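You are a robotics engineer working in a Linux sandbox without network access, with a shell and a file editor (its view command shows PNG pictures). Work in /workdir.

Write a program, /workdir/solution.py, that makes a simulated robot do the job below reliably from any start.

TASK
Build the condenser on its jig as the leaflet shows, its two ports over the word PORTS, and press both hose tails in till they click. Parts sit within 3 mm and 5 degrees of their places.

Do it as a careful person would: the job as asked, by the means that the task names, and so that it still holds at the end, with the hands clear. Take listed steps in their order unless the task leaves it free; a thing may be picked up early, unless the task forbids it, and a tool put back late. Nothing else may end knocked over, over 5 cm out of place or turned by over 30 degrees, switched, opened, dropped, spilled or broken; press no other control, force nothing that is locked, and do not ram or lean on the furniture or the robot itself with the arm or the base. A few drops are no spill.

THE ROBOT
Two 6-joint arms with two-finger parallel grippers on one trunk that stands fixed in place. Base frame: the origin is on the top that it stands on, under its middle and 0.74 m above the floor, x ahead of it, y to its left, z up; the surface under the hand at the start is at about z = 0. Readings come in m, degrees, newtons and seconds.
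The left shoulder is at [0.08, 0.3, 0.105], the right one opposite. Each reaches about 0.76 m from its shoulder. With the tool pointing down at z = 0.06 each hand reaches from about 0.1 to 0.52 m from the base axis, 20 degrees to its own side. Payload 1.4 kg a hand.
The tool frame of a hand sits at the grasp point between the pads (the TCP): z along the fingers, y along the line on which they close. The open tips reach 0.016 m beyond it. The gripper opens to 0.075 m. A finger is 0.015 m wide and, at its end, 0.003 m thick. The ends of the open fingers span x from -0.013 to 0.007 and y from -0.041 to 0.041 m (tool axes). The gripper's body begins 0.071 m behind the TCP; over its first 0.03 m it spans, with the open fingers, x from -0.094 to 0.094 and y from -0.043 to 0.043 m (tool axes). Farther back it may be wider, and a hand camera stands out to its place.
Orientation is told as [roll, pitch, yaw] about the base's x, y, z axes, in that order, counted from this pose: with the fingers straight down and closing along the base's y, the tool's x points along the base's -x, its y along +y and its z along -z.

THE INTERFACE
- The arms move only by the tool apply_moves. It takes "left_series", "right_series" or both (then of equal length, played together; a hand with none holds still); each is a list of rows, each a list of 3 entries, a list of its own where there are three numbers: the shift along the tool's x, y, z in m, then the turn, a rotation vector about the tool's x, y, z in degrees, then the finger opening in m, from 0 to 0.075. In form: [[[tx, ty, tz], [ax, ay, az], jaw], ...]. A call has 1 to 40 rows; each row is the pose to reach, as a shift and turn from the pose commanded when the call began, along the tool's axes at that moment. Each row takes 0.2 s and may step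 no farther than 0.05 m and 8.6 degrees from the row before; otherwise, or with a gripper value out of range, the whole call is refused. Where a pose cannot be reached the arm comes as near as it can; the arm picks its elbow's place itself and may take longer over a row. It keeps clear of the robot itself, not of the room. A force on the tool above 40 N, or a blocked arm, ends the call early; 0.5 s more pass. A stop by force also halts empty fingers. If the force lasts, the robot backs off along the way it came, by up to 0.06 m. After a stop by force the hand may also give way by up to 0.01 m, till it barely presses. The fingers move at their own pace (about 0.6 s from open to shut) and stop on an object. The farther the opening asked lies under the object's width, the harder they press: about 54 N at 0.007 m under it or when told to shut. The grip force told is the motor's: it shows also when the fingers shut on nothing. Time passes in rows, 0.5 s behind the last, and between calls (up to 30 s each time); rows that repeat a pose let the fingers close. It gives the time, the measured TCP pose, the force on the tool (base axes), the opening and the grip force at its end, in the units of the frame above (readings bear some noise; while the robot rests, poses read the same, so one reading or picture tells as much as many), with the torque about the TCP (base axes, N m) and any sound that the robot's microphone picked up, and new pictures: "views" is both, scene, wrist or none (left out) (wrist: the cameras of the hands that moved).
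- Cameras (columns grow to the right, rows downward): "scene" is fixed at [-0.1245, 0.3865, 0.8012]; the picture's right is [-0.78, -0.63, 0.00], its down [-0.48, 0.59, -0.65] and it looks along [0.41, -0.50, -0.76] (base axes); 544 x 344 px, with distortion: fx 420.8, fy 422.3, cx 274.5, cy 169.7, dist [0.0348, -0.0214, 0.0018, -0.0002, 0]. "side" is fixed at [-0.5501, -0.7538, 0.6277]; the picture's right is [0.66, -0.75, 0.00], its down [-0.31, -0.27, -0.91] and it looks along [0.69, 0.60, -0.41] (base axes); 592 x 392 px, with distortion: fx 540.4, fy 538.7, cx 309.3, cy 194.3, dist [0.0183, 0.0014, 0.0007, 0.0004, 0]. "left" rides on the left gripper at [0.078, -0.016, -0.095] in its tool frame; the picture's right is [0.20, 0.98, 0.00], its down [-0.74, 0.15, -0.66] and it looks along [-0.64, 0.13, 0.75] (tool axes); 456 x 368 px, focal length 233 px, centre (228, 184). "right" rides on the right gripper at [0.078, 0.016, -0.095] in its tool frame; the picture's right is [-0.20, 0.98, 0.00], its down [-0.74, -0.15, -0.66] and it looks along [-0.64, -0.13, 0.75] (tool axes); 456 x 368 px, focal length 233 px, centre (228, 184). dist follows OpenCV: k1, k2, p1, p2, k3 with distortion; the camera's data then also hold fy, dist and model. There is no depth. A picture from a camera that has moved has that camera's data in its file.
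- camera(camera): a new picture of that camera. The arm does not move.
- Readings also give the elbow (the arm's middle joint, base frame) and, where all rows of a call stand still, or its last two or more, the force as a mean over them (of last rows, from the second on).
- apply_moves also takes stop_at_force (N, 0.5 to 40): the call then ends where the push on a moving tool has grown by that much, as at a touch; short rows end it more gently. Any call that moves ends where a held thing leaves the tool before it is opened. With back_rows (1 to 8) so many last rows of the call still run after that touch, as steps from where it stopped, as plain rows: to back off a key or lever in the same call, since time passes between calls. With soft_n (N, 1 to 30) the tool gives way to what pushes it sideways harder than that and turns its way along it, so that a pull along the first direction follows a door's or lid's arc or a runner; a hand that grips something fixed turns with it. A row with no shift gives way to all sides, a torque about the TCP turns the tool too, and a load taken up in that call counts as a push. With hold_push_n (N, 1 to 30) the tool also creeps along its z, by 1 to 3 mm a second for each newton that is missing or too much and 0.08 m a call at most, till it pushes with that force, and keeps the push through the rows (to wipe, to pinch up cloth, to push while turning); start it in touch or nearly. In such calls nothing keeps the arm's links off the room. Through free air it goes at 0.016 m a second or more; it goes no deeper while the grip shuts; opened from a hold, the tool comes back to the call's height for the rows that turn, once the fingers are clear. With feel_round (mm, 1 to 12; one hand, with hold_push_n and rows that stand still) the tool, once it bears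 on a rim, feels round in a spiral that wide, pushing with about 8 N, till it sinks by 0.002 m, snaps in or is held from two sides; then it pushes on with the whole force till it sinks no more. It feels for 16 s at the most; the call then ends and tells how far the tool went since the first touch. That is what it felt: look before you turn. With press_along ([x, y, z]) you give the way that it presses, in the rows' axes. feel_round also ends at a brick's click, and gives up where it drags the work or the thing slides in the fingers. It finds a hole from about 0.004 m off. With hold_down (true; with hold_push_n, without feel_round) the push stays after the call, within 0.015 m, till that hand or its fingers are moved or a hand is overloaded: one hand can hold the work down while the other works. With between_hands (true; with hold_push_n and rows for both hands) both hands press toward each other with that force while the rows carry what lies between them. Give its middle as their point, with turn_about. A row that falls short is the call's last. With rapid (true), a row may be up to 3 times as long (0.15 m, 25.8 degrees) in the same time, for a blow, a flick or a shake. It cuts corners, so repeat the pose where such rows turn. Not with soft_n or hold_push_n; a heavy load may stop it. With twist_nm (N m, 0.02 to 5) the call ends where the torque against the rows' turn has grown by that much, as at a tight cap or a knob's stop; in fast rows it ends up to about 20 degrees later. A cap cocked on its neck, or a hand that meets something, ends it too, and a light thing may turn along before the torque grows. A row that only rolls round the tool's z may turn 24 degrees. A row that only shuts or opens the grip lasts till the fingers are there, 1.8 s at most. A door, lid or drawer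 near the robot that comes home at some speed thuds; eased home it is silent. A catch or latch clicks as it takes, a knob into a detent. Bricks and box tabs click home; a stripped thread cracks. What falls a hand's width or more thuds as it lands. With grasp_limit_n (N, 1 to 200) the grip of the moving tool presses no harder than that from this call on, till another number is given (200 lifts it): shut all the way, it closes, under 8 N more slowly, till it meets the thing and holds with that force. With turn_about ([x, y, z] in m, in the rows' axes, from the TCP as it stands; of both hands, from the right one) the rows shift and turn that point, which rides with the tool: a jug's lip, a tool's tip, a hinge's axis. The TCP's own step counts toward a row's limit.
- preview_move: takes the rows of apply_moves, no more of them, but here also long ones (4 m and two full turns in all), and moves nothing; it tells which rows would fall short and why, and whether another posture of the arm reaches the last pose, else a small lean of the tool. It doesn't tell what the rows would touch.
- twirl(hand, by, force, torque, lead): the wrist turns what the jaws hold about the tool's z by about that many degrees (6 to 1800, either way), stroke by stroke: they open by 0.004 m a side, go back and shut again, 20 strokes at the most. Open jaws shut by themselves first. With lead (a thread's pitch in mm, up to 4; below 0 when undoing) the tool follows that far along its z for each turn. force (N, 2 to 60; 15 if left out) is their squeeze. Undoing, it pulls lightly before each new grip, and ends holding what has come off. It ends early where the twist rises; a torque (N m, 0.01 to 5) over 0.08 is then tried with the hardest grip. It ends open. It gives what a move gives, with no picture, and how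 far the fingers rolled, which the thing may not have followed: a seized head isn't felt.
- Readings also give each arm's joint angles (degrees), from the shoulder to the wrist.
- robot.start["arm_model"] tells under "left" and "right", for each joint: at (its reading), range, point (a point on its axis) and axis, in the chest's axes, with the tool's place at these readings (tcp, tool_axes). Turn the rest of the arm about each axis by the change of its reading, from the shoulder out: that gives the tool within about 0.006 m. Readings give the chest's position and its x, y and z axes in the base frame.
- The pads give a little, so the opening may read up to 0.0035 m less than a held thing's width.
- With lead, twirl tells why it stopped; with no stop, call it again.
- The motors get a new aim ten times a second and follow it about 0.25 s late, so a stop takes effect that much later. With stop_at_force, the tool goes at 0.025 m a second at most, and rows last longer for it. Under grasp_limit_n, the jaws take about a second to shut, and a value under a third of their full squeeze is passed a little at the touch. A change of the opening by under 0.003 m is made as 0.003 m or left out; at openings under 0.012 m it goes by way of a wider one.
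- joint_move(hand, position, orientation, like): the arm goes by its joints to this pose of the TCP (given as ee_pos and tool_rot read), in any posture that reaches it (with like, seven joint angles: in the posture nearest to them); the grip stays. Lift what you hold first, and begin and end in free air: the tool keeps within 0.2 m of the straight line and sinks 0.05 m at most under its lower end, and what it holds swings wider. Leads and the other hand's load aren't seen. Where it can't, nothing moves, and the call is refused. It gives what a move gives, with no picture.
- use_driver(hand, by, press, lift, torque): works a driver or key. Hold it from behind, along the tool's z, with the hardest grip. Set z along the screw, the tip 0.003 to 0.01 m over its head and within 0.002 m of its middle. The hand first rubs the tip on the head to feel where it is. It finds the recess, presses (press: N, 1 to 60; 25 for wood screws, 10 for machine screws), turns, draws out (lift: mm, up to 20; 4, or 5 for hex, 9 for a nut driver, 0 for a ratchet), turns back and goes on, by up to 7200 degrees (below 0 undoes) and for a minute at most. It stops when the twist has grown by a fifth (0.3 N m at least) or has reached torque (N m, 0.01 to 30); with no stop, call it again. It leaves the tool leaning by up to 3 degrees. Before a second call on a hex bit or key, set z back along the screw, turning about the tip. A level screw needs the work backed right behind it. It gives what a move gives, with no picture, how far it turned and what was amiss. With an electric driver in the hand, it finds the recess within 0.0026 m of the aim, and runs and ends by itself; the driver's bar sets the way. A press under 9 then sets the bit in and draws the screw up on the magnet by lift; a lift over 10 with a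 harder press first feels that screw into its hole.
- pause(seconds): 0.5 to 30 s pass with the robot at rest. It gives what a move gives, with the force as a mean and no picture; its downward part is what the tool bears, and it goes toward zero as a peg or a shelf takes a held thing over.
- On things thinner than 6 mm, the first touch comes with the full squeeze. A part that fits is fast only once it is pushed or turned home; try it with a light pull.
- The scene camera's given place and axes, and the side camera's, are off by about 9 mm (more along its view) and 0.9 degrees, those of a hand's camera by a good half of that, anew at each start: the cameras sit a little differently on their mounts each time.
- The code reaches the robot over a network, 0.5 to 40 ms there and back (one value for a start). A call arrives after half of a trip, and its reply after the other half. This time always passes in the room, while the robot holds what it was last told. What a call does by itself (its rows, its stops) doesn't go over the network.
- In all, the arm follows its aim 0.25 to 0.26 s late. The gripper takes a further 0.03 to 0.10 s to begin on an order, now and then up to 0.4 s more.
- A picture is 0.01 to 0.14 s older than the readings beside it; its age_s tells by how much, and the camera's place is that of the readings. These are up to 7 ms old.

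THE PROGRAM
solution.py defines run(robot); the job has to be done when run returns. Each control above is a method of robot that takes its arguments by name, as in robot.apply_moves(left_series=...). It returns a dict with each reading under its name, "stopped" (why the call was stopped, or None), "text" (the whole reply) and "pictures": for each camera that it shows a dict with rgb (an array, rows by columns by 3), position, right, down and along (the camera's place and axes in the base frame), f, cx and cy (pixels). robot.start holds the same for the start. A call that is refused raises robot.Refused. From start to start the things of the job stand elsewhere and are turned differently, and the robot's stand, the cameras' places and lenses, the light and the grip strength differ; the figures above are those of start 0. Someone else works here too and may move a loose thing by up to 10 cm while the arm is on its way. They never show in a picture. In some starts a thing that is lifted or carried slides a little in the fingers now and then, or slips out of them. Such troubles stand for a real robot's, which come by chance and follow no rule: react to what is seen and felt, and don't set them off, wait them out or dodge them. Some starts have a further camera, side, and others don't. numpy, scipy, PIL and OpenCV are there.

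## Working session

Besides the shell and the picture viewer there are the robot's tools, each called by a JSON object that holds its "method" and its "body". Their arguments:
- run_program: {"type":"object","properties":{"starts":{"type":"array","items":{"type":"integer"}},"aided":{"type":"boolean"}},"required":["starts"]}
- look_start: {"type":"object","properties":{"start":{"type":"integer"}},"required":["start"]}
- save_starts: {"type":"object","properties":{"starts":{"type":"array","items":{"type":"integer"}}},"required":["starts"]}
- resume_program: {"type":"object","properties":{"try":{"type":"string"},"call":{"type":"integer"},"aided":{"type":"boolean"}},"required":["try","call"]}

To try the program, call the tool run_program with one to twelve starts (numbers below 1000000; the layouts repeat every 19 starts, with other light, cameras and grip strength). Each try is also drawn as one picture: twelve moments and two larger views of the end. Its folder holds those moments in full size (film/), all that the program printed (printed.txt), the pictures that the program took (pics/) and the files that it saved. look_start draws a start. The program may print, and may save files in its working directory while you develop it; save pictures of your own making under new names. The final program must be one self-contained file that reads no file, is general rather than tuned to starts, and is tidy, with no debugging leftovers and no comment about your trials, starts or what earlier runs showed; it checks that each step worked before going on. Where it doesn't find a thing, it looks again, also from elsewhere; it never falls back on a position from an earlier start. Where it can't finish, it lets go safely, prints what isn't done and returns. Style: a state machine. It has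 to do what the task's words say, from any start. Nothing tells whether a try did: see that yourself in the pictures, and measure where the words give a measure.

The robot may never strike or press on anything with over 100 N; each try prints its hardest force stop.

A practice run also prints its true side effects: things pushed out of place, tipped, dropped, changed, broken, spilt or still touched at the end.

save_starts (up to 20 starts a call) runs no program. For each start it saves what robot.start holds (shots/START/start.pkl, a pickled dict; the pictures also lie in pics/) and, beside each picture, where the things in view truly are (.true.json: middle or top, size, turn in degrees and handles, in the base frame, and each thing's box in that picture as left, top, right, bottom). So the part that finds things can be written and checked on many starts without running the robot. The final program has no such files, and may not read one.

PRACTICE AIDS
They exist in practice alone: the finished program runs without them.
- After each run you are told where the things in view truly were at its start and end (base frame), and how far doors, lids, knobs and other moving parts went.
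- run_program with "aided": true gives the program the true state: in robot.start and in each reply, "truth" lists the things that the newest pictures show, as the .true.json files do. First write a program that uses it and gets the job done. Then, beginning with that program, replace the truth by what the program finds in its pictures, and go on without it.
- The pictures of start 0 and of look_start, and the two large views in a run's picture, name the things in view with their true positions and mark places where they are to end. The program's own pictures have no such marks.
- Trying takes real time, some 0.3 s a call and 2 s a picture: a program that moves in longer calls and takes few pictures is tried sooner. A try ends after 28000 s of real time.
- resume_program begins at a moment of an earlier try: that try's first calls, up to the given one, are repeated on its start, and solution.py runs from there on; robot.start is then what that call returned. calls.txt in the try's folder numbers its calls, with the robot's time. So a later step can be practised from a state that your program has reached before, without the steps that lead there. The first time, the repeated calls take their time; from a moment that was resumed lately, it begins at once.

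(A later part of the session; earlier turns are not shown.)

```bash
cd /workdir && wc -l src/*.py && cat src/p0_head.py src/p1_solids.py src/p2_parts.py
```

```text
  114 src/p0_head.py
  176 src/p1_solids.py
   41 src/p2_parts.py
  276 src/p3_arm.py
  192 src/p4_room.py
  271 src/p5_view.py
  146 src/p6_fit.py
  115 src/p7_find.py
  198 src/p8_plan.py
  408 src/p9_job.py
 1937 total
"""Builds the tube condenser on its jig with two arms and their hand cameras.

The readings of the arms are off by degrees, so the program first calibrates
both arms against the room with their own cameras.  Every part is then found by
its colour, measured by fitting its outline, gripped, and aligned with its seat
while both hand cameras watch.  A state machine runs the steps of the leaflet,
checks each one and goes back where one fails.
"""
import itertools
from functools import cached_property

import cv2
import numpy as np
from scipy import ndimage, sparse
from scipy.linalg import block_diag
from scipy.sparse.csgraph import connected_components, dijkstra
from scipy.spatial import ConvexHull, cKDTree
from scipy.spatial.transform import Rotation

MM = 0.001
DEG = np.pi / 180
EX, EY, EZ = np.eye(3)


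class Trouble(Exception):
    """A step did not work; the state machine decides how to go on."""


# ---------------------------------------------------------------- geometry

def unit(v):
    return v / np.maximum(np.linalg.norm(v, axis=-1, keepdims=True), 1e-12)


def wrap(angle, period=2 * np.pi):
    return (angle + period / 2) % period - period / 2


def turn(vector):
    """Rotation matrices for rotation vectors."""
    vector = np.asarray(vector, float)
    return Rotation.from_rotvec(vector.reshape(-1, 3)).as_matrix().reshape(vector.shape + (3,))


def pose(place=(0, 0, 0), axes=np.eye(3)):
    place, axes = np.asarray(place, float), np.asarray(axes, float)
    out = np.zeros(np.broadcast_shapes(place.shape[:-1], axes.shape[:-2]) + (4, 4))
    out[..., :3, :3], out[..., :3, 3], out[..., 3, 3] = axes, place, 1
    return out


def spin(angle, axis=EZ):
    return pose(axes=turn(np.multiply.outer(angle, axis)))


def inverse(frame):
    axes = np.swapaxes(frame[..., :3, :3], -1, -2)
    return pose(-(axes @ frame[..., :3, 3:])[..., 0], axes)


def carry(frame, points):
    """Points given in a frame, told in the frame's parent."""
    return points @ np.swapaxes(frame[..., :3, :3], -1, -2) + (
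        frame[..., None, :3, 3] if np.ndim(points) > 1 else frame[..., :3, 3])


def offset(frame, origin):
    """Shift and rotation vector (parent's axes) that take origin to frame."""
    return np.r_[frame[:3, 3] - origin[:3, 3],
                 Rotation.from_matrix(frame[:3, :3] @ origin[:3, :3].T).as_rotvec()]


def nudged(frame, step):
    """The frame shifted and turned about its own origin, in its parent's axes."""
    step = np.asarray(step, float)
    return pose(frame[:3, 3] + step[..., :3], turn(step[..., 3:]) @ frame[:3, :3])


def shifted(frame, shift):
    return pose(shift) @ frame


def squared(axes):
    left, _, right = np.linalg.svd(axes)
    return left @ right


def heading(vector):
    return np.arctan2(vector[1], vector[0])


def angle_about(axis, start, end):
    return np.arctan2(np.cross(start, end) @ axis,
                      np.sum(start * end, -1) - (start @ axis) * (end @ axis))


def freedom(shift, tilt, axes=np.eye(3)):
    """Columns that span how far a body may be shifted and turned along some axes."""
    return np.kron(np.eye(2), axes) * np.r_[np.broadcast_to(shift, 3), np.broadcast_to(tilt, 3)]


def about(twists, lever):
    """The same twists, told at a point that lies a lever away."""
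    return np.r_[twists[:3] + np.cross(twists[3:].T, lever).T, twists[3:]]


def pointing(azimuth, tilt, roll=0.0):
    """Tool pose that leans from straight down toward an azimuth.

    With a positive tilt the hand's camera is below the fingers, with a negative
    one it is above them and the fingers point the other way."""
    return spin(azimuth) @ spin(np.pi - np.asarray(tilt), EY) @ spin(roll)


# ------------------------------------------------------------------ solids

SPACING = 9 * MM      # of the points that stand for a solid's skin


def ball_round(points):
    centre = (points.min(0) + points.max(0)) / 2
    return centre, np.linalg.norm(points - centre, axis=1).max() + 1 * MM


class Block:
    """A convex solid given by its corners."""

    def __init__(self, corners):
        self.corners = np.asarray(corners, float)
        self.ball = ball_round(self.corners)
        planes = ConvexHull(self.corners).equations
        self.planes = planes[np.unique(planes.round(5) + 0.0, axis=0, return_index=True)[1]]
        on = np.abs(self.corners @ self.planes[:, :3].T + self.planes[:, 3]) < 1e-6
        self.edges = [(a, b, np.flatnonzero(on[a] & on[b]))
                      for a, b in itertools.combinations(range(len(on)), 2)
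                      if (on[a] & on[b]).sum() == 2]

    @classmethod
    def box(cls, xs, ys, zs):
        return cls(list(itertools.product(xs, ys, zs)))

    def gap(self, columns):
        """About how far outside it points lie; they come as columns."""
        return (self.planes[:, :3] @ columns + self.planes[:, 3:]).max(0)

    @cached_property
    def skin(self):
        """Points along the edges."""
        ends = [(self.corners[a], self.corners[b]) for a, b, _ in self.edges]
        return np.concatenate([np.linspace(a, b, int(np.linalg.norm(b - a) / SPACING) + 2)
                               for a, b in ends])

    def filling(self):
        """Points throughout a block whose corners are ordered as those of a box."""
        points = self.corners.reshape(2, 2, 2, 3)
        for _ in range(3):
            count = int(np.linalg.norm(points[1] - points[0], axis=-1).max() / (1.5 * SPACING)) + 2
            points = np.linspace(points[0], points[1], count, axis=2)
        return points.reshape(-1, 3)

    def hit(self, eye, rays):
        """How far along each ray the solid is met."""
        slope = rays @ self.planes[:, :3].T
        reach = -(self.planes[:, :3] @ eye + self.planes[:, 3]) / np.where(slope == 0, 1e-12, slope)
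        enter = np.where(slope < 0, reach, -np.inf).max(1)
        leave = np.where(slope >= 0, reach, np.inf).min(1)
        return np.where((enter <= leave) & (enter > 0), enter, np.inf)

    def outline(self, eye, spacing):
        """Points and tangents of the edges that face the eye."""
        facing = self.planes[:, :3] @ eye + self.planes[:, 3] > 0
        return [stroke(self.corners[a], self.corners[b], spacing)
                for a, b, faces in self.edges if facing[faces].any()]


class Lathe:
    """A turned solid: a profile of (radius, height) pairs round the z of a frame.

    Its visible rims are the profile's points, unless others are named; holes
    are (x, y, radius) of bores through its flat faces."""

    def __init__(self, profile, frame=np.eye(4), rims=None, holes=()):
        self.profile = np.asarray(profile, float)
        self.frame, self.back, self.holes = frame, inverse(frame), holes
        self.rims = [(0, 0, r, z) for r, z in (profile if rims is None else rims) if r > 0]
        self.rims += [(x, y, r, z) for x, y, r in holes for z in np.unique(self.profile[:, 1])]
        hull = ConvexHull(np.r_[self.profile, self.profile * (-1, 1)])
        self.lines = hull.equations[hull.equations[:, 0] > -1e-6]
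        levels, radii = np.array(sorted((z, r) for r, z in hull.points[hull.vertices] if r > 0)).T
        heights = np.linspace(levels[0], levels[-1], int(np.ptp(levels) / SPACING / 2) + 2)
        self.skin = carry(frame, np.concatenate([ring(0, 0, np.interp(z, levels, radii), z, SPACING)[0]
                                                 for z in np.union1d(heights, levels)]))
        self.ball = ball_round(self.skin)

    def gap(self, columns):
        x, y, z = self.back[:3, :3] @ columns + self.back[:3, 3:]
        return (self.lines[:, :2] @ [np.sqrt(x * x + y * y), z] + self.lines[:, 2:]).max(0)

    def hit(self, eye, rays):
        eye, rays = carry(self.back, eye), rays @ self.frame[:3, :3]
        nearest = np.full(len(rays), np.inf)
        for (r0, z0), (r1, z1) in zip(self.profile, self.profile[1:]):
            if z0 == z1:
                reach = (z0 - eye[2]) / np.where(rays[:, 2] == 0, 1e-12, rays[:, 2])
                x, y = (eye[:2] + reach[:, None] * rays[:, :2]).T
                inside = np.abs(np.hypot(x, y) - (r0 + r1) / 2) <= abs(r1 - r0) / 2
                for hx, hy, radius in self.holes:
                    inside &= np.hypot(x - hx, y - hy) > radius
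                found = [(reach, inside)]
            else:
                flare = (r1 - r0) / (z1 - z0)
                at_eye = r0 + flare * (eye[2] - z0)
                a = rays[:, 0] ** 2 + rays[:, 1] ** 2 - (flare * rays[:, 2]) ** 2 + 1e-14
                b = rays[:, :2] @ eye[:2] - at_eye * flare * rays[:, 2]
                square = b * b - a * (eye[:2] @ eye[:2] - at_eye ** 2)
                root = np.sqrt(np.maximum(square, 0))
                found = [(reach, (square > 0) & (np.abs(eye[2] + reach * rays[:, 2] - (z0 + z1) / 2)
                                                 <= abs(z1 - z0) / 2))
                         for reach in ((-b - root) / a, (-b + root) / a)]
            for reach, inside in found:
                nearest = np.where(inside & (reach > 0), np.minimum(reach, nearest), nearest)
        return nearest

    def outline(self, eye, spacing):
        """Points and tangents of the rims and of the flanks' silhouettes."""
        eye = carry(self.back, eye)
        lines = [ring(*rim, spacing) for rim in self.rims]
        for (r0, z0), (r1, z1) in zip(self.profile, self.profile[1:]):
            if z1 > z0:
                cosine = (r0 + (r1 - r0) / (z1 - z0) * (eye[2] - z0)) / max(np.hypot(*eye[:2]), 1e-9)
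                for angle in heading(eye) + np.array([-1, 1]) * np.arccos(cosine) if abs(cosine) < 1 else ():
                    out = np.array([np.cos(angle), np.sin(angle), 0])
                    lines.append(stroke(r0 * out + z0 * EZ, r1 * out + z1 * EZ, spacing))
        return [(carry(self.frame, points), tangents @ self.frame[:3, :3].T) for points, tangents in lines]


def stroke(start, end, spacing):
    count = max(int(np.linalg.norm(end - start) / spacing), 1)
    along = (np.arange(count)[:, None] + 0.5) / count
    return start + along * (end - start), np.tile(unit(end - start), (count, 1))


def ring(x, y, radius, z, spacing):
    angle = np.linspace(0, 2 * np.pi, max(int(2 * np.pi * radius / spacing), 8), endpoint=False)
    cos, sin = np.cos(angle), np.sin(angle)
    return (np.c_[x + radius * cos, y + radius * sin, np.full(len(angle), z)],
            np.c_[-sin, cos, 0 * angle])


def pipe(outer, inner, low, high, frame=np.eye(4)):
    return Lathe([(inner, low), (outer, low), (outer, high), (inner, high), (inner, low)], frame,
                 rims=[(inner, low), (outer, low), (outer, high), (inner, high)])


class Body:
    """Solids that move together, with their pose in the base frame."""

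    def __init__(self, kind, solids, frame=np.eye(4)):
        self.kind, self.solids, self.frame = kind, solids, frame

    def at(self, frame):
        return Body(self.kind, self.solids, frame)

    @property
    def place(self):
        return self.frame[:3, 3]

    def gap(self, points):
        columns = self.frame[:3, :3].T @ (points - self.place).reshape(-1, 3).T
        return np.min([solid.gap(columns) for solid in self.solids], axis=0).reshape(points.shape[:-1])

    def skin(self):
        return carry(self.frame, np.concatenate([solid.skin for solid in self.solids]))

    def hit(self, eye, rays):
        eye, rays = carry(inverse(self.frame), eye), rays @ self.frame[:3, :3]
        nearest = np.full(len(rays), np.inf)
        for solid in self.solids:
            centre, radius = solid.ball
            near = np.flatnonzero((rays @ (centre - eye)) ** 2 > np.sum((centre - eye) ** 2) - radius ** 2)
            if len(near):
                nearest[near] = np.minimum(nearest[near], solid.hit(eye, rays[near]))
        return nearest

    def outline(self, eye, spacing):
        eye = carry(inverse(self.frame), eye)
        lines = [line for solid in self.solids for line in solid.outline(eye, spacing)]
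        points, tangents = map(np.concatenate, zip(*lines))
        return carry(self.frame, points), tangents @ self.frame[:3, :3].T

# ------------------------------------------------------------------- parts

def mm(*values):
    return np.array(values, float) * MM


CORNERS = np.array([(1, 1), (-1, 1), (-1, -1), (1, -1)])
PINS = CORNERS * 10.3 * MM
PEGS = mm(-72, -24, 24, 72)
PORTS = [pose(z * EZ) @ spin(90 * DEG, EY) for z in mm(28, 78)]
HEXAGON = [(11 * np.cos(a), 11 * np.sin(a), z) for a in np.arange(30, 360, 60) * DEG for z in (0, 14.2)]
LABEL = Block.box(mm(39.5, 55.5), mm(-30, 30), mm(11.4, 11.7))

# Things stand on their origin.  The jacket's ports and the jig's label lie along x.
# A hose tail's origin is at its shoulder, and z points to its barbed end.
MODELS = {
    "tube": [pipe(*mm(8, 7, 0, 120))],
    "collar": [pipe(*mm(29, 27.5, 0, 31)),
               Lathe(mm((0, 14), (27.5, 14), (27.5, 17), (0, 17)), rims=mm((27.4, 14), (27.4, 17)),
                     holes=[(x, y, 8.5 * MM) for x, y in PINS])],
    "jacket": [pipe(*mm(27, 25.3, 0, 106))] + [pipe(*mm(8.3, 7, 26, 47), port) for port in PORTS],
    "cone": [Lathe(mm((27, 0), (27, 22), (12, 48)), rims=mm((27, 0))),
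             Lathe(mm((12, 48), (12, 66), (10.6, 66), (10.6, 48)), rims=mm((12, 66), (10.6, 66)))],
    "tail": [Block(mm(*HEXAGON)), Lathe(mm((0, -11.3), (6, -11.3), (6, 0))),
             Lathe(mm((5.9, 14.2), (5.9, 29.5), (5.2, 35.5), (0, 35.5)),
                   rims=mm((3.8, 35.5), (5.2, 35.5), (5.9, 14.2)))],
    "board": [Block.box(mm(-100, 100), mm(-30, 30), mm(0, 16))],
    "peg": [Lathe(mm((6, 0), (6, 25), (0, 25)))],
    "jig": [Block.box(mm(-60, 60), mm(-65, 65), mm(0, 11.5)), LABEL] + [
        Lathe(mm((8, 12), (8, 22), (6.9, 22), (6.9, 74), (4.1, 82), (0, 82)), pose((x, y, 0)),
              rims=mm((8, 12), (8, 22), (4.1, 82))) for x, y in PINS],
    "leaflet": [Block([(x, y, z) for y in mm(-210, 210) for x, z in mm((-97, 0), (56, 265), (97, 0))])],
}
COLOURED = ("tube", "collar", "jacket", "cone", "tail", "board", "peg")
LYING = pose(mm(12, 0, 9.5)) @ spin(-90 * DEG, EY)


def part(kind, frame=np.eye(4)):
    return Body(kind, MODELS[kind], frame)
```

```bash
cd /workdir && cat src/p3_arm.py src/p4_room.py
```

```text
# -------------------------------------------------------------------- arms

JOINTS = [0, 1, 3, 4, 5, 6]
OPEN = 0.075
ROLL_AXIS = np.array([-0.044, 0, 0])      # a point on the wrist's roll axis, tool frame
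# A finger's sections: height along the tool, its back edge, its thickness.
FINGER = np.array([(16, -4, 3), (0, -17, 6), (-20, -40, 13), (-35, -61, 20),
                   (-45, -95, 24), (-56, -95, 25)]) * MM
# Masses (kg) of the links beyond the shoulder, and how the joints give (rad per N m).
LINK_MASSES = np.array([1.1, 0.7, 0.45, 0.4, 0.65])
JOINT_GIVE = np.array([0, 0.08, 0.05, 0.16, 0.62, 0.1]) * DEG
BASE_PLAY = 0.14 * DEG
# How far each joint lags behind its command: without load, and per N m.
LAG = np.array([0.33, 0.15, 0.15, 0.35, 0.38, 0.38]) * DEG
LAG_PER_LOAD = 0.1 * DEG
SOFTNESS = np.array([0.85, 0.95, 0.95, 5.2, 5.6, 7.5]) * DEG      # how far a command must lead for 1 N m


def hand_solids(opening):
    """The gripper without its camera, in the tool frame."""
    solids = [Block.box((-0.094, 0.005), (-0.043, 0.043), (-0.082, -0.066))]
    for side, rack in ((1, (-0.04, 0.005)), (-1, (-0.094, -0.048))):
        pad = side * opening / 2
        for sections in zip(FINGER, FINGER[1:]):
            solids.append(Block([(x, pad + side * y, z) for z, back, thick in sections
                                 for x in (back, 0.005) for y in (0, thick)]))
        solids.append(Block.box((-0.094, 0.005), (pad, pad + side * 0.025), (-0.066, -0.056)))
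        solids.append(Block.box(rack, (pad, pad - side * 0.04), (-0.066, -0.056)))
    return solids


class Chain:
    """The ideal joints of one arm, as the start's arm model gives them."""

    def __init__(self, model, chest):
        self.home = np.array(model["at"])[JOINTS] * DEG
        self.limits = np.array(model["range"])[JOINTS] * DEG
        self.points = np.array(model["point"])[JOINTS] + chest
        self.axes = unit(np.array(model["axis"])[JOINTS])
        self.home_tool = pose(model["tcp"] + chest, squared(np.array(model["tool_axes"]).T))
        self.wrist = self.points[5] + self.axes[5] * ((self.points[4] - self.points[5]) @ self.axes[5])

    def links(self, q):
        """How each link has moved from its place at the start: (..., 6, 4, 4)."""
        axes = turn((q - self.home)[..., None] * self.axes)
        moves = pose(self.points - (axes @ self.points[..., None])[..., 0], axes)
        for joint in range(1, 6):
            moves[..., joint, :, :] = moves[..., joint - 1, :, :] @ moves[..., joint, :, :]
        return moves

    def tool(self, q):
        return self.links(q)[..., 5, :, :] @ self.home_tool

    def hinges(self, q):
        """A point on each joint's axis, and the axis."""
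        links = self.links(q)
        return ((links[..., :3, :3] @ self.points[..., None])[..., 0] + links[..., :3, 3],
                (links[..., :3, :3] @ self.axes[..., None])[..., 0])

    def solve(self, tool):
        """Joint angles for tool poses; NaN too far out, or with the wrist over the foot."""
        upright, pitch, _, _, yaw, roll = self.axes
        foot, shoulder, elbow, knuckle = self.points[:4]
        move = tool @ inverse(self.home_tool)
        wrist = carry(move, self.wrist)
        swing = angle_about(upright, self.wrist - foot, wrist - foot)
        unswing = turn(-np.multiply.outer(swing, upright))
        axes = unswing @ move[..., :3, :3]
        wrist = foot + (unswing @ (wrist - foot)[..., None])[..., 0]
        lever = pitch @ np.cross(yaw, roll)
        side = np.arcsin(np.clip(axes @ roll @ pitch / lever, -1, 1)) - np.arctan(pitch @ roll / lever)
        sideways = turn(np.multiply.outer(side, yaw))
        dip = angle_about(pitch, sideways @ roll, axes @ roll)
        dipped = turn(np.multiply.outer(dip, pitch))
        twist = angle_about(roll, yaw, np.swapaxes(dipped @ sideways, -1, -2) @ axes @ yaw)
        reach = wrist - dipped @ (self.wrist - knuckle) - shoulder
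        upper, fore = elbow - shoulder, knuckle - elbow
        cosine = (np.sum(reach ** 2, -1) - upper @ upper - fore @ fore) / (
            2 * np.linalg.norm(upper) * np.linalg.norm(fore))
        fold = np.arccos(np.clip(cosine, -1, 1)) - angle_about(pitch, upper, fore)
        lift = angle_about(pitch, upper + turn(np.multiply.outer(fold, pitch)) @ fore, reach)
        q = wrap(self.home + np.stack([swing, lift, fold, dip - lift - fold, side, twist], -1))
        steady = np.hypot(*np.moveaxis(wrist - foot, -1, 0)[:2]) > 0.045
        return np.where(((np.abs(cosine) < 1) & steady)[..., None], q, np.nan)

    def outreach(self, q):
        """How far the wrist stands out in front of the foot's axis."""
        return carry(self.links(q * (np.arange(6) > 0))[..., 5, :, :], self.wrist)[..., 0] - self.points[0, 0]

    def slack(self, q):
        """Distance to the nearest joint limit."""
        return np.nan_to_num(np.minimum(q - self.limits[:, 0], self.limits[:, 1] - q).min(-1), nan=-1)

    def weight(self, q):
        """Torque of the arm's own weight on each joint."""
        points, axes = self.hinges(q)
        hand = carry(self.tool(q), np.array([-0.035, 0, -0.09]))
        centres = np.stack([points[..., 1:3, :].mean(-2), points[..., 2:4, :].mean(-2),
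                            points[..., 4, :], points[..., 5, :], hand], -2)
        moments = np.cross(centres[..., None, :, :] - points[..., None, :], -9.81 * EZ)
        borne = LINK_MASSES * (np.arange(1, 6) >= np.arange(6)[:, None])
        return np.sum(np.sum(moments * borne[..., None], -2) * axes, -1)


class Arm:
    """One arm: where it truly is, what room it takes, and how it is driven.

    Joint angles q are always as the motors read them; poses are true ones."""

    def __init__(self, robot, side):
        self.robot, self.side = robot, side
        self.chain = Chain(robot.start["arm_model"][side], np.array(robot.start["chest position"]))
        self.base, self.zero, self.give, self.play = np.eye(4), np.zeros(6), JOINT_GIVE.copy(), 0.0
        self.q, self.clicked = self.chain.home.copy(), False
        self.note(robot.start)
        self.command, self.jaw, self.load = self.q.copy(), OPEN, None
        self.told_mount = inverse(self.chain.tool(self.q)) @ told_pose(robot.start["pictures"][side])
        self.mount = self.told_mount.copy()
        self.shapes, self.other = {}, None

    # Where it is.

    def note(self, reply):
        def told(name):
            return reply[f"{self.side}_{name}"]
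        axes = Rotation.from_euler("xyz", told("tool_rot"), degrees=True).as_matrix()
        q = self.chain.solve(pose(told("ee_pos"), axes @ np.diag([-1.0, 1, -1])))
        coarse = np.array(told("joint angles"))[JOINTS] * DEG
        q = q if np.all(np.abs(q - coarse) < 0.5 * DEG) else coarse
        self.play = np.clip(self.play - (q[0] - self.q[0]), -BASE_PLAY, BASE_PLAY)
        self.q, self.width, self.force = q, told("grip_width"), np.array(told("force"))
        self.reply = reply
        self.clicked |= any(sound in reply["text"] for sound in ("snap", "click"))

    def bent(self, q):
        return q + self.zero + self.give * self.chain.weight(q)

    def true_joints(self):
        return self.bent(self.q) + self.play * np.eye(6)[0]

    @property
    def tool(self):
        return self.base @ self.chain.tool(self.true_joints())

    def solve(self, tool):
        """Readings that put the tool truly at these poses; NaN out of reach."""
        q = self.chain.solve(inverse(self.base) @ tool)
        guess = np.nan_to_num(q) - self.zero
        return q - (self.bent(guess) - guess)

    # What room it takes.

    def shape(self, opening):
        """The hand's solids and points on them, in the tool frame."""
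        key = round(opening * 500)
        if key not in self.shapes:
            solids = hand_solids(key / 500)
            lens = self.told_mount
            cube = Block.box((-0.013, 0.013), (-0.013, 0.013), (-0.024, 0.0))
            stalk = np.linspace(ROLL_AXIS - 0.103 * EZ, lens[:3, 3] - 0.01 * lens[:3, 2], 18)
            skin = np.concatenate([solid.filling() for solid in solids]
                                  + [carry(lens, cube.filling()), stalk + 5 * MM * EZ])
            skin = skin[np.unique((skin / (5 * MM)).round(), axis=0, return_index=True)[1]]
            tips = [solid.skin for solid in solids if solid.corners[:, 2].max() > -1 * MM]
            self.shapes[key] = solids, np.concatenate([skin] + tips)
        return self.shapes[key]

    def hand(self):
        return Body("hand", self.shape(self.width)[0], self.tool)

    def balls(self, q):
        """Centres (..., n, 3) and radii of spheres that cover the arm up to the gripper."""
        q = self.bent(q)
        points, axes = self.chain.hinges(q)
        shoulder, elbow, knuckle, motor = np.moveaxis(points[..., 1:5, :], -2, 0)
        tool = self.chain.tool(q)
        wrist = carry(self.chain.links(q)[..., 5, :, :], self.chain.wrist)
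        bend = elbow + 0.05 * np.cross(unit(knuckle - elbow), axes[..., 2, :])
        balls = [(shoulder + k / 4 * (elbow - shoulder), 0.05) for k in range(5)]
        balls += [(bend + k / 5 * (knuckle - bend), 0.045) for k in range(6)]
        balls += [(wrist + 0.065 * unit(motor - wrist), 0.042), (wrist, 0.04)]
        balls += [(carry(tool, ROLL_AXIS + z * EZ), 0.035) for z in (-0.13, -0.1)]
        centres, radii = zip(*balls)
        return carry(self.base, np.stack(centres, -2)), np.array(radii)

    def cloud(self, q, opening, load):
        """Points (..., n, 3) on the hand and its load (a body in the tool frame)."""
        skin = self.shape(opening)[1]
        if load is not None:
            skin = np.concatenate([skin, load.skin()])
        return carry(self.base @ self.chain.tool(self.bent(q)), skin)

    # How it is driven.

    def drive(self, waypoints, **options):
        """Commands these joint angles, one a row; tells whether all were played."""
        for first in range(0, len(waypoints), 40):
            batch = np.asarray(waypoints[first:first + 40])
            steps = inverse(self.chain.tool(self.command)) @ self.chain.tool(batch)
            turns = Rotation.from_matrix(steps[:, :3, :3]).as_rotvec(degrees=True)
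            rows = [[step[:3, 3].tolist(), vector.tolist(), self.jaw] for step, vector in zip(steps, turns)]
            try:
                self.note(self.robot.apply_moves(**{self.side + "_series": rows}, **options))
            except self.robot.Refused as refusal:
                raise Trouble(f"a move was refused: {refusal}") from None
            if self.reply["stopped"] or "hand out of reach" in self.reply["text"]:
                self.command = self.q.copy()
                return False
            self.command = batch[-1].copy()
        return True

    def sweep(self, goal):
        """Goes by the joints, easing in and out."""
        tools = self.chain.tool(np.linspace(self.command, goal, 21))
        steps = np.array([offset(b, a) for a, b in zip(tools, tools[1:])])
        rows = 20 * max(np.linalg.norm(steps[:, :3], axis=1).max() / 0.027,
                        np.linalg.norm(steps[:, 3:], axis=1).max() / (5 * DEG))
        ease = (1 - np.cos(np.linspace(0, np.pi, int(rows) + 3)[1:, None])) / 2
        if not self.drive(self.command + ease * (goal - self.command)):
            raise Trouble(f"the {self.side} arm was stopped on its way")

    def follow(self, tools, **options):
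        """Takes the tool through poses, one a row; the command leads by the joints' lag.

        Returns how far the joints end up from their goal."""
        way = self.solve(tools)
        if self.chain.slack(way).min() < 0.3 * DEG:
            raise Trouble(f"the {self.side} arm cannot reach")
        lag = LAG + LAG_PER_LOAD * np.abs(self.chain.weight(self.q))
        lead, command = np.clip(self.command - self.q, -lag, lag), []
        for goal, move in zip(way, np.diff(way, axis=0, prepend=[self.q])):
            lead = lead + np.minimum(np.abs(move) / (0.15 * DEG), 1) * (np.sign(move) * lag - lead)
            command.append(goal + lead)
        low, high = self.chain.limits.T
        if not self.drive(np.clip(command, low + 0.3 * DEG, high - 0.3 * DEG), **options):
            raise Trouble(f"the {self.side} arm was stopped")
        return self.q + self.play * np.eye(6)[0] - way[-1]

    def glide(self, tool, pace=0.01):
        """Goes straight to a pose through free air, and learns by how much its commands miss."""
        step = offset(tool, self.tool)
        rows = int(max(np.linalg.norm(step[:3]) / pace, np.linalg.norm(step[3:]) / (4 * DEG))) + 2
        miss = self.follow(nudged(self.tool, np.linspace(0, 1, rows + 1)[1:, None] * step))
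        self.command = self.command + 0.5 * np.clip(miss, -1 * DEG, 1 * DEG)

    def settle(self, tool, near=1.2 * MM):
        """Glides to a pose, and again while it is not near enough."""
        for _ in range(4):
            self.glide(tool)
            if np.linalg.norm(offset(tool, self.tool)[:3]) < near:
                break

    def push(self, tool, force, point):
        """Holds a pose and pushes from there with a force that acts at a point."""
        goal = self.solve(tool)
        points, axes = self.chain.hinges(self.bent(goal))
        torques = np.cross(axes @ self.base[:3, :3].T, point - carry(self.base, points)) @ force
        low, high = self.chain.limits.T
        command = np.clip(goal + SOFTNESS * torques, low + 0.3 * DEG, high - 0.3 * DEG)
        rows = int(np.abs(command - self.command).max() / (3 * DEG)) + 2
        return self.drive(np.r_[np.linspace(self.command, command, rows)[1:], [command] * 3])

    def grip(self, opening, **options):
        self.jaw = float(np.clip(opening, 0, OPEN))
        self.drive([self.command] * 5, **options)

    def look(self):
        """A picture taken at rest."""
        self.drive([self.command], views="wrist")
        return View(self, self.reply["pictures"][self.side])


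def told_pose(picture):
    return pose(picture["position"], squared(np.c_[picture["right"], picture["down"], picture["along"]]))



# -------------------------------------------------------- room and routes

LEVERS = np.array([0.45, 0.45, 0.4, 0.25, 0.2, 0.13])     # m that the hand goes per rad
PARK = np.array([0, -3, 83, 70, 90, 0]) * DEG
MARGIN = 0.025
CRUISE, HIGH_CRUISE = 0.11, 0.16      # the second while it is not known where things stand
WALLS = Body("walls", [Block.box((0.72, 2), (-2, 2), (-1, 2)), Block.box((-2, 2), (0.53, 2), (-1, 2))])
OWN_MARGIN = 0.017      # what the robot itself keeps between a hand and its arm
FOOT = [Lathe(mm((0, 0), (55, 0), (55, 120), (0, 120))), Block.box(mm(-38, 38), mm(-103, 103), mm(0, 8))]


def travel(a, b):
    return np.linalg.norm((a - b) * LEVERS, axis=-1)


def post(x, y, radius, height):
    return Body("post", [Lathe([(0, 0), (radius, 0), (radius, height), (0, height)])],
                pose((x, y, 0)))


def gaps(bodies, points):
    """For each cloud of points, its distance from each body; rough where that is large."""
    found = np.stack([body.gap(points[:, ::23]).min(1) for body in bodies], 1)
    for k, body in enumerate(bodies):
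        near = found[:, k] < 0.07
        if near.any():
            found[near, k] = body.gap(points[near]).min(1)
    return found


def apart(points, centres, radii):
    """Distance of each point from the nearest sphere."""
    squares = (np.sum(points ** 2, -1)[..., None, :] + np.sum(centres ** 2, -1)[..., None]
               - 2 * centres @ np.swapaxes(points, -1, -2))
    return (np.sqrt(np.maximum(squares, 0)) - radii[:, None]).min(-2)


class Room:
    """What stands about, and ways for the arms between it."""

    def __init__(self, arms):
        self.arms, self.things = arms, []
        self.pole = [post(-0.02, 0, 0.065, 0.05), post(-0.02, 0, 0.035, 0.9)]
        self.cruise = CRUISE      # on their way, the hands stay above this height
        self.chance = np.random.default_rng(0)

    @property
    def feet(self):
        return [Body("foot", FOOT, arm.base @ pose(arm.chain.points[0] * (1, 1, 0))) for arm in self.arms]

    def clearances(self, arm, q, opening, load=None, ignore=(), mate=None):
        """For each q, how far an arm with its hand and load is from the table (first)
        and from each other thing.  The other arm counts where its q is given."""
        cloud = arm.cloud(q, opening, load)
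        centres, radii = arm.balls(q)
        bodies = [WALLS] + self.pole + [thing for thing in self.things if thing not in ignore]
        found = [cloud[..., 2], (centres[..., 2] - radii)[:, 1:], arm.chain.outreach(q)[:, None] - 0.02,
                 apart(cloud[:, ::3], centres[:, :5], radii[:5]) - OWN_MARGIN,
                 apart(centres[:, 9:], centres[:, :5], radii[:5]) - radii[9:] + 0.008]
        if mate is not None:
            other = arm.other
            its_cloud = other.cloud(mate, other.width, other.load).reshape(-1, 3)
            its_centres, its_radii = other.balls(np.atleast_2d(mate))
            its_balls = its_centres.reshape(-1, 3), np.tile(its_radii, len(its_centres))
            near = [apart(cloud[:, ::3], *its_balls), apart(centres, *its_balls) - radii,
                    apart(its_cloud[::3], centres, radii),
                    cKDTree(its_cloud).query(cloud[:, ::2], distance_upper_bound=0.08)[0]]
            found.append(np.concatenate(near, 1) - 0.015)
        by_arm = [(body.gap(centres) - radii)[:, 1:].min(1) for body in bodies]
        return np.c_[np.stack([gap.min(1) for gap in found], 1), gaps(self.feet, cloud) - OWN_MARGIN,
                     np.minimum(gaps(bodies, cloud), np.transpose(by_arm))]

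    def withdraw(self, arm):
        """Draws a hand straight out of a tight place, by the way that leaves most room."""
        tool, lengths = arm.tool, np.arange(0, 0.16, 0.008)
        directions = np.r_[BALL[BALL[:, 2] >= 0], tool[:3, :3].T, -tool[:3, :3].T]
        tools = pose(directions[:, None] * lengths[:, None]) @ tool
        q = arm.solve(tools)
        able = np.logical_and.accumulate(arm.chain.slack(q) > 1 * DEG, axis=1)
        able[:, 0] = True
        found = self.clearances(arm, q[able], max(arm.jaw, arm.width), arm.load, mate=arm.other.q)
        room, squeeze = np.zeros(able.shape), np.full(able.shape, np.inf)
        room[able] = np.minimum(found.min(1), MARGIN)
        squeeze[able] = np.maximum(np.minimum(found[0], 8 * MM) - found, 0).max(1)
        score = room - 3 * np.maximum.accumulate(squeeze, axis=1) - 0.04 * lengths
        best = np.unravel_index(score.argmax(), score.shape)
        note("  withdraw", directions[best[0]], lengths[best[1]] / MM, room[best] / MM)
        if best[1]:
            arm.glide(tools[best])

    def go(self, arm, goal):
        """Takes an arm to some joint angles; where no way is found, it looks for a tighter one."""
        if travel(arm.q, goal) < 0.01:
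            return
        for care in (1, 0.7, 0.5):
            route = Lane(self, arm, goal, care).route()
            if route is not None:
                note("  route", care, len(route))
                for q in route:
                    arm.sweep(q)
                return
        raise Trouble(f"the {arm.side} arm has no free way")


class Lane:
    """Where an arm may go on its way to a goal.  Near the way's ends it may be as tight as they are."""

    def __init__(self, room, arm, goal, care):
        self.room, self.arm, self.care, self.ends = room, arm, care, np.array([arm.q, goal])
        self.at_ends = self.clearances(self.ends)

    def clearances(self, q):
        arm = self.arm
        found = self.room.clearances(arm, q, max(arm.jaw, arm.width), arm.load, mate=arm.other.q)
        return np.c_[found, found[:, 0] - self.room.cruise + MARGIN]

    def free(self, q):
        eased = self.at_ends - 2 * MM / self.care + 0.15 * self.care ** 2 * travel(q[:, None], self.ends)[..., None]
        return np.all(self.clearances(q) >= np.minimum(eased.min(1), self.care * MARGIN), axis=1)

    def advance(self, starts, goals):
        """How far (0 to 1) the arm gets from each start straight toward its goal."""
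        steps = 0.012 / np.maximum(travel(starts, goals), 1e-6)
        done, going = np.zeros(len(starts)), np.arange(len(starts))
        while len(going):
            shares = np.minimum(done[going, None] + np.outer(steps[going], np.arange(1, 40 // len(going) + 3)), 1)
            q = starts[going, None] + shares[..., None] * (goals - starts)[going, None]
            free = np.logical_and.accumulate(self.free(q.reshape(-1, 6)).reshape(shares.shape), axis=1)
            done[going] = np.maximum(done[going], (shares * free).max(1))
            going = going[free[:, -1] & (shares[:, -1] < 1)]
        return done

    def aims(self, nodes):
        """Joint angles to try: straight out of a way's end at first, then at random."""
        arm, chance = self.arm, self.room.chance
        if len(nodes) == 1:
            tool, steps = arm.base @ arm.chain.tool(arm.bent(nodes[0])), np.outer(mm(30, 60, 100, 150), EZ)
            aims = np.r_[arm.solve(pose(steps) @ tool), arm.solve(tool @ pose(-steps)), [PARK]]
        else:
            aims = np.zeros((0, 6))
        between = self.ends[0] + chance.uniform(size=(8, 1)) * (self.ends[1] - self.ends[0])
        between[:, 1] -= chance.uniform(0, 0.6, len(between))
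        near = np.r_[between, nodes[chance.integers(len(nodes), size=14)], [PARK, PARK]]
        aims = np.r_[aims, near + chance.normal(size=near.shape) * chance.uniform(0.1, 0.45, (len(near), 1))]
        return aims[arm.chain.slack(aims) > 3 * DEG]

    def route(self):
        """Joint angles to go through, from two trees that grow toward each other; or None."""
        if self.advance(self.ends[:1], self.ends[1:])[0] == 1:
            return self.ends[1:]
        trees = [[end[None]] for end in self.ends]      # each branch is a way from its root

        def grow(tree, aims):
            tips = np.array([branch[-1] for branch in tree])
            nearest = travel(aims[:, None], tips).argmin(1)
            shares = self.advance(tips[nearest], aims)
            reached = tips[nearest] + shares[:, None] * (aims - tips[nearest])
            branches = [np.r_[tree[k], [q]] for k, q in zip(nearest, reached)]
            tree += [branch for branch in branches if travel(*branch[-2:]) > 0.02]
            return branches, shares

        for side in (0, 1) * 8:
            branches = grow(trees[side], self.aims(np.array([branch[-1] for branch in trees[side]])))[0]
            if branches:
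                mates, shares = grow(trees[1 - side], np.array([branch[-1] for branch in branches]))
                ways = [np.r_[a, b[-2::-1]][::1 - 2 * side] for a, b, share in zip(branches, mates, shares) if share == 1]
                if ways:
                    return self.shortened(min(ways, key=lambda way: travel(way[1:], way[:-1]).sum()))

    def shortened(self, way):
        way = np.concatenate([way[:1]] + [np.linspace(a, b, int(travel(a, b) / 0.1) + 2)[1:] for a, b in zip(way, way[1:])])
        route = []
        while len(way) > 1:
            reached = self.advance(np.tile(way[0], (len(way) - 1, 1)), way[1:]) == 1
            way = way[1 + np.flatnonzero(reached).max(initial=0):]
            route.append(way[0])
        return route


def vantages(arm, point, distances):
    """Joint angles from which a hand's camera has a point in the open part of its picture."""
    grid = np.meshgrid(np.arange(-180, 180, 15) * DEG, np.arange(5, 90, 10) * DEG,
                       np.arange(-100, 101, 25) * DEG, distances, [-0.45, 0, 0.45])
    azimuth, tilt, roll, distance, aside = (values.ravel() for values in grid)
    sight = pointing(azimuth, tilt, roll + 90 * DEG)
    eye = sight @ spin(-aside, EY) @ spin(-0.4 + 0.3 * np.abs(aside), EX)
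    eye[:, :3, 3] = point - distance[:, None] * sight[:, :3, 2]
    q = arm.solve(eye @ inverse(arm.mount))
    good = arm.chain.slack(q) > 3 * DEG
    return q[good], eye[good]
```

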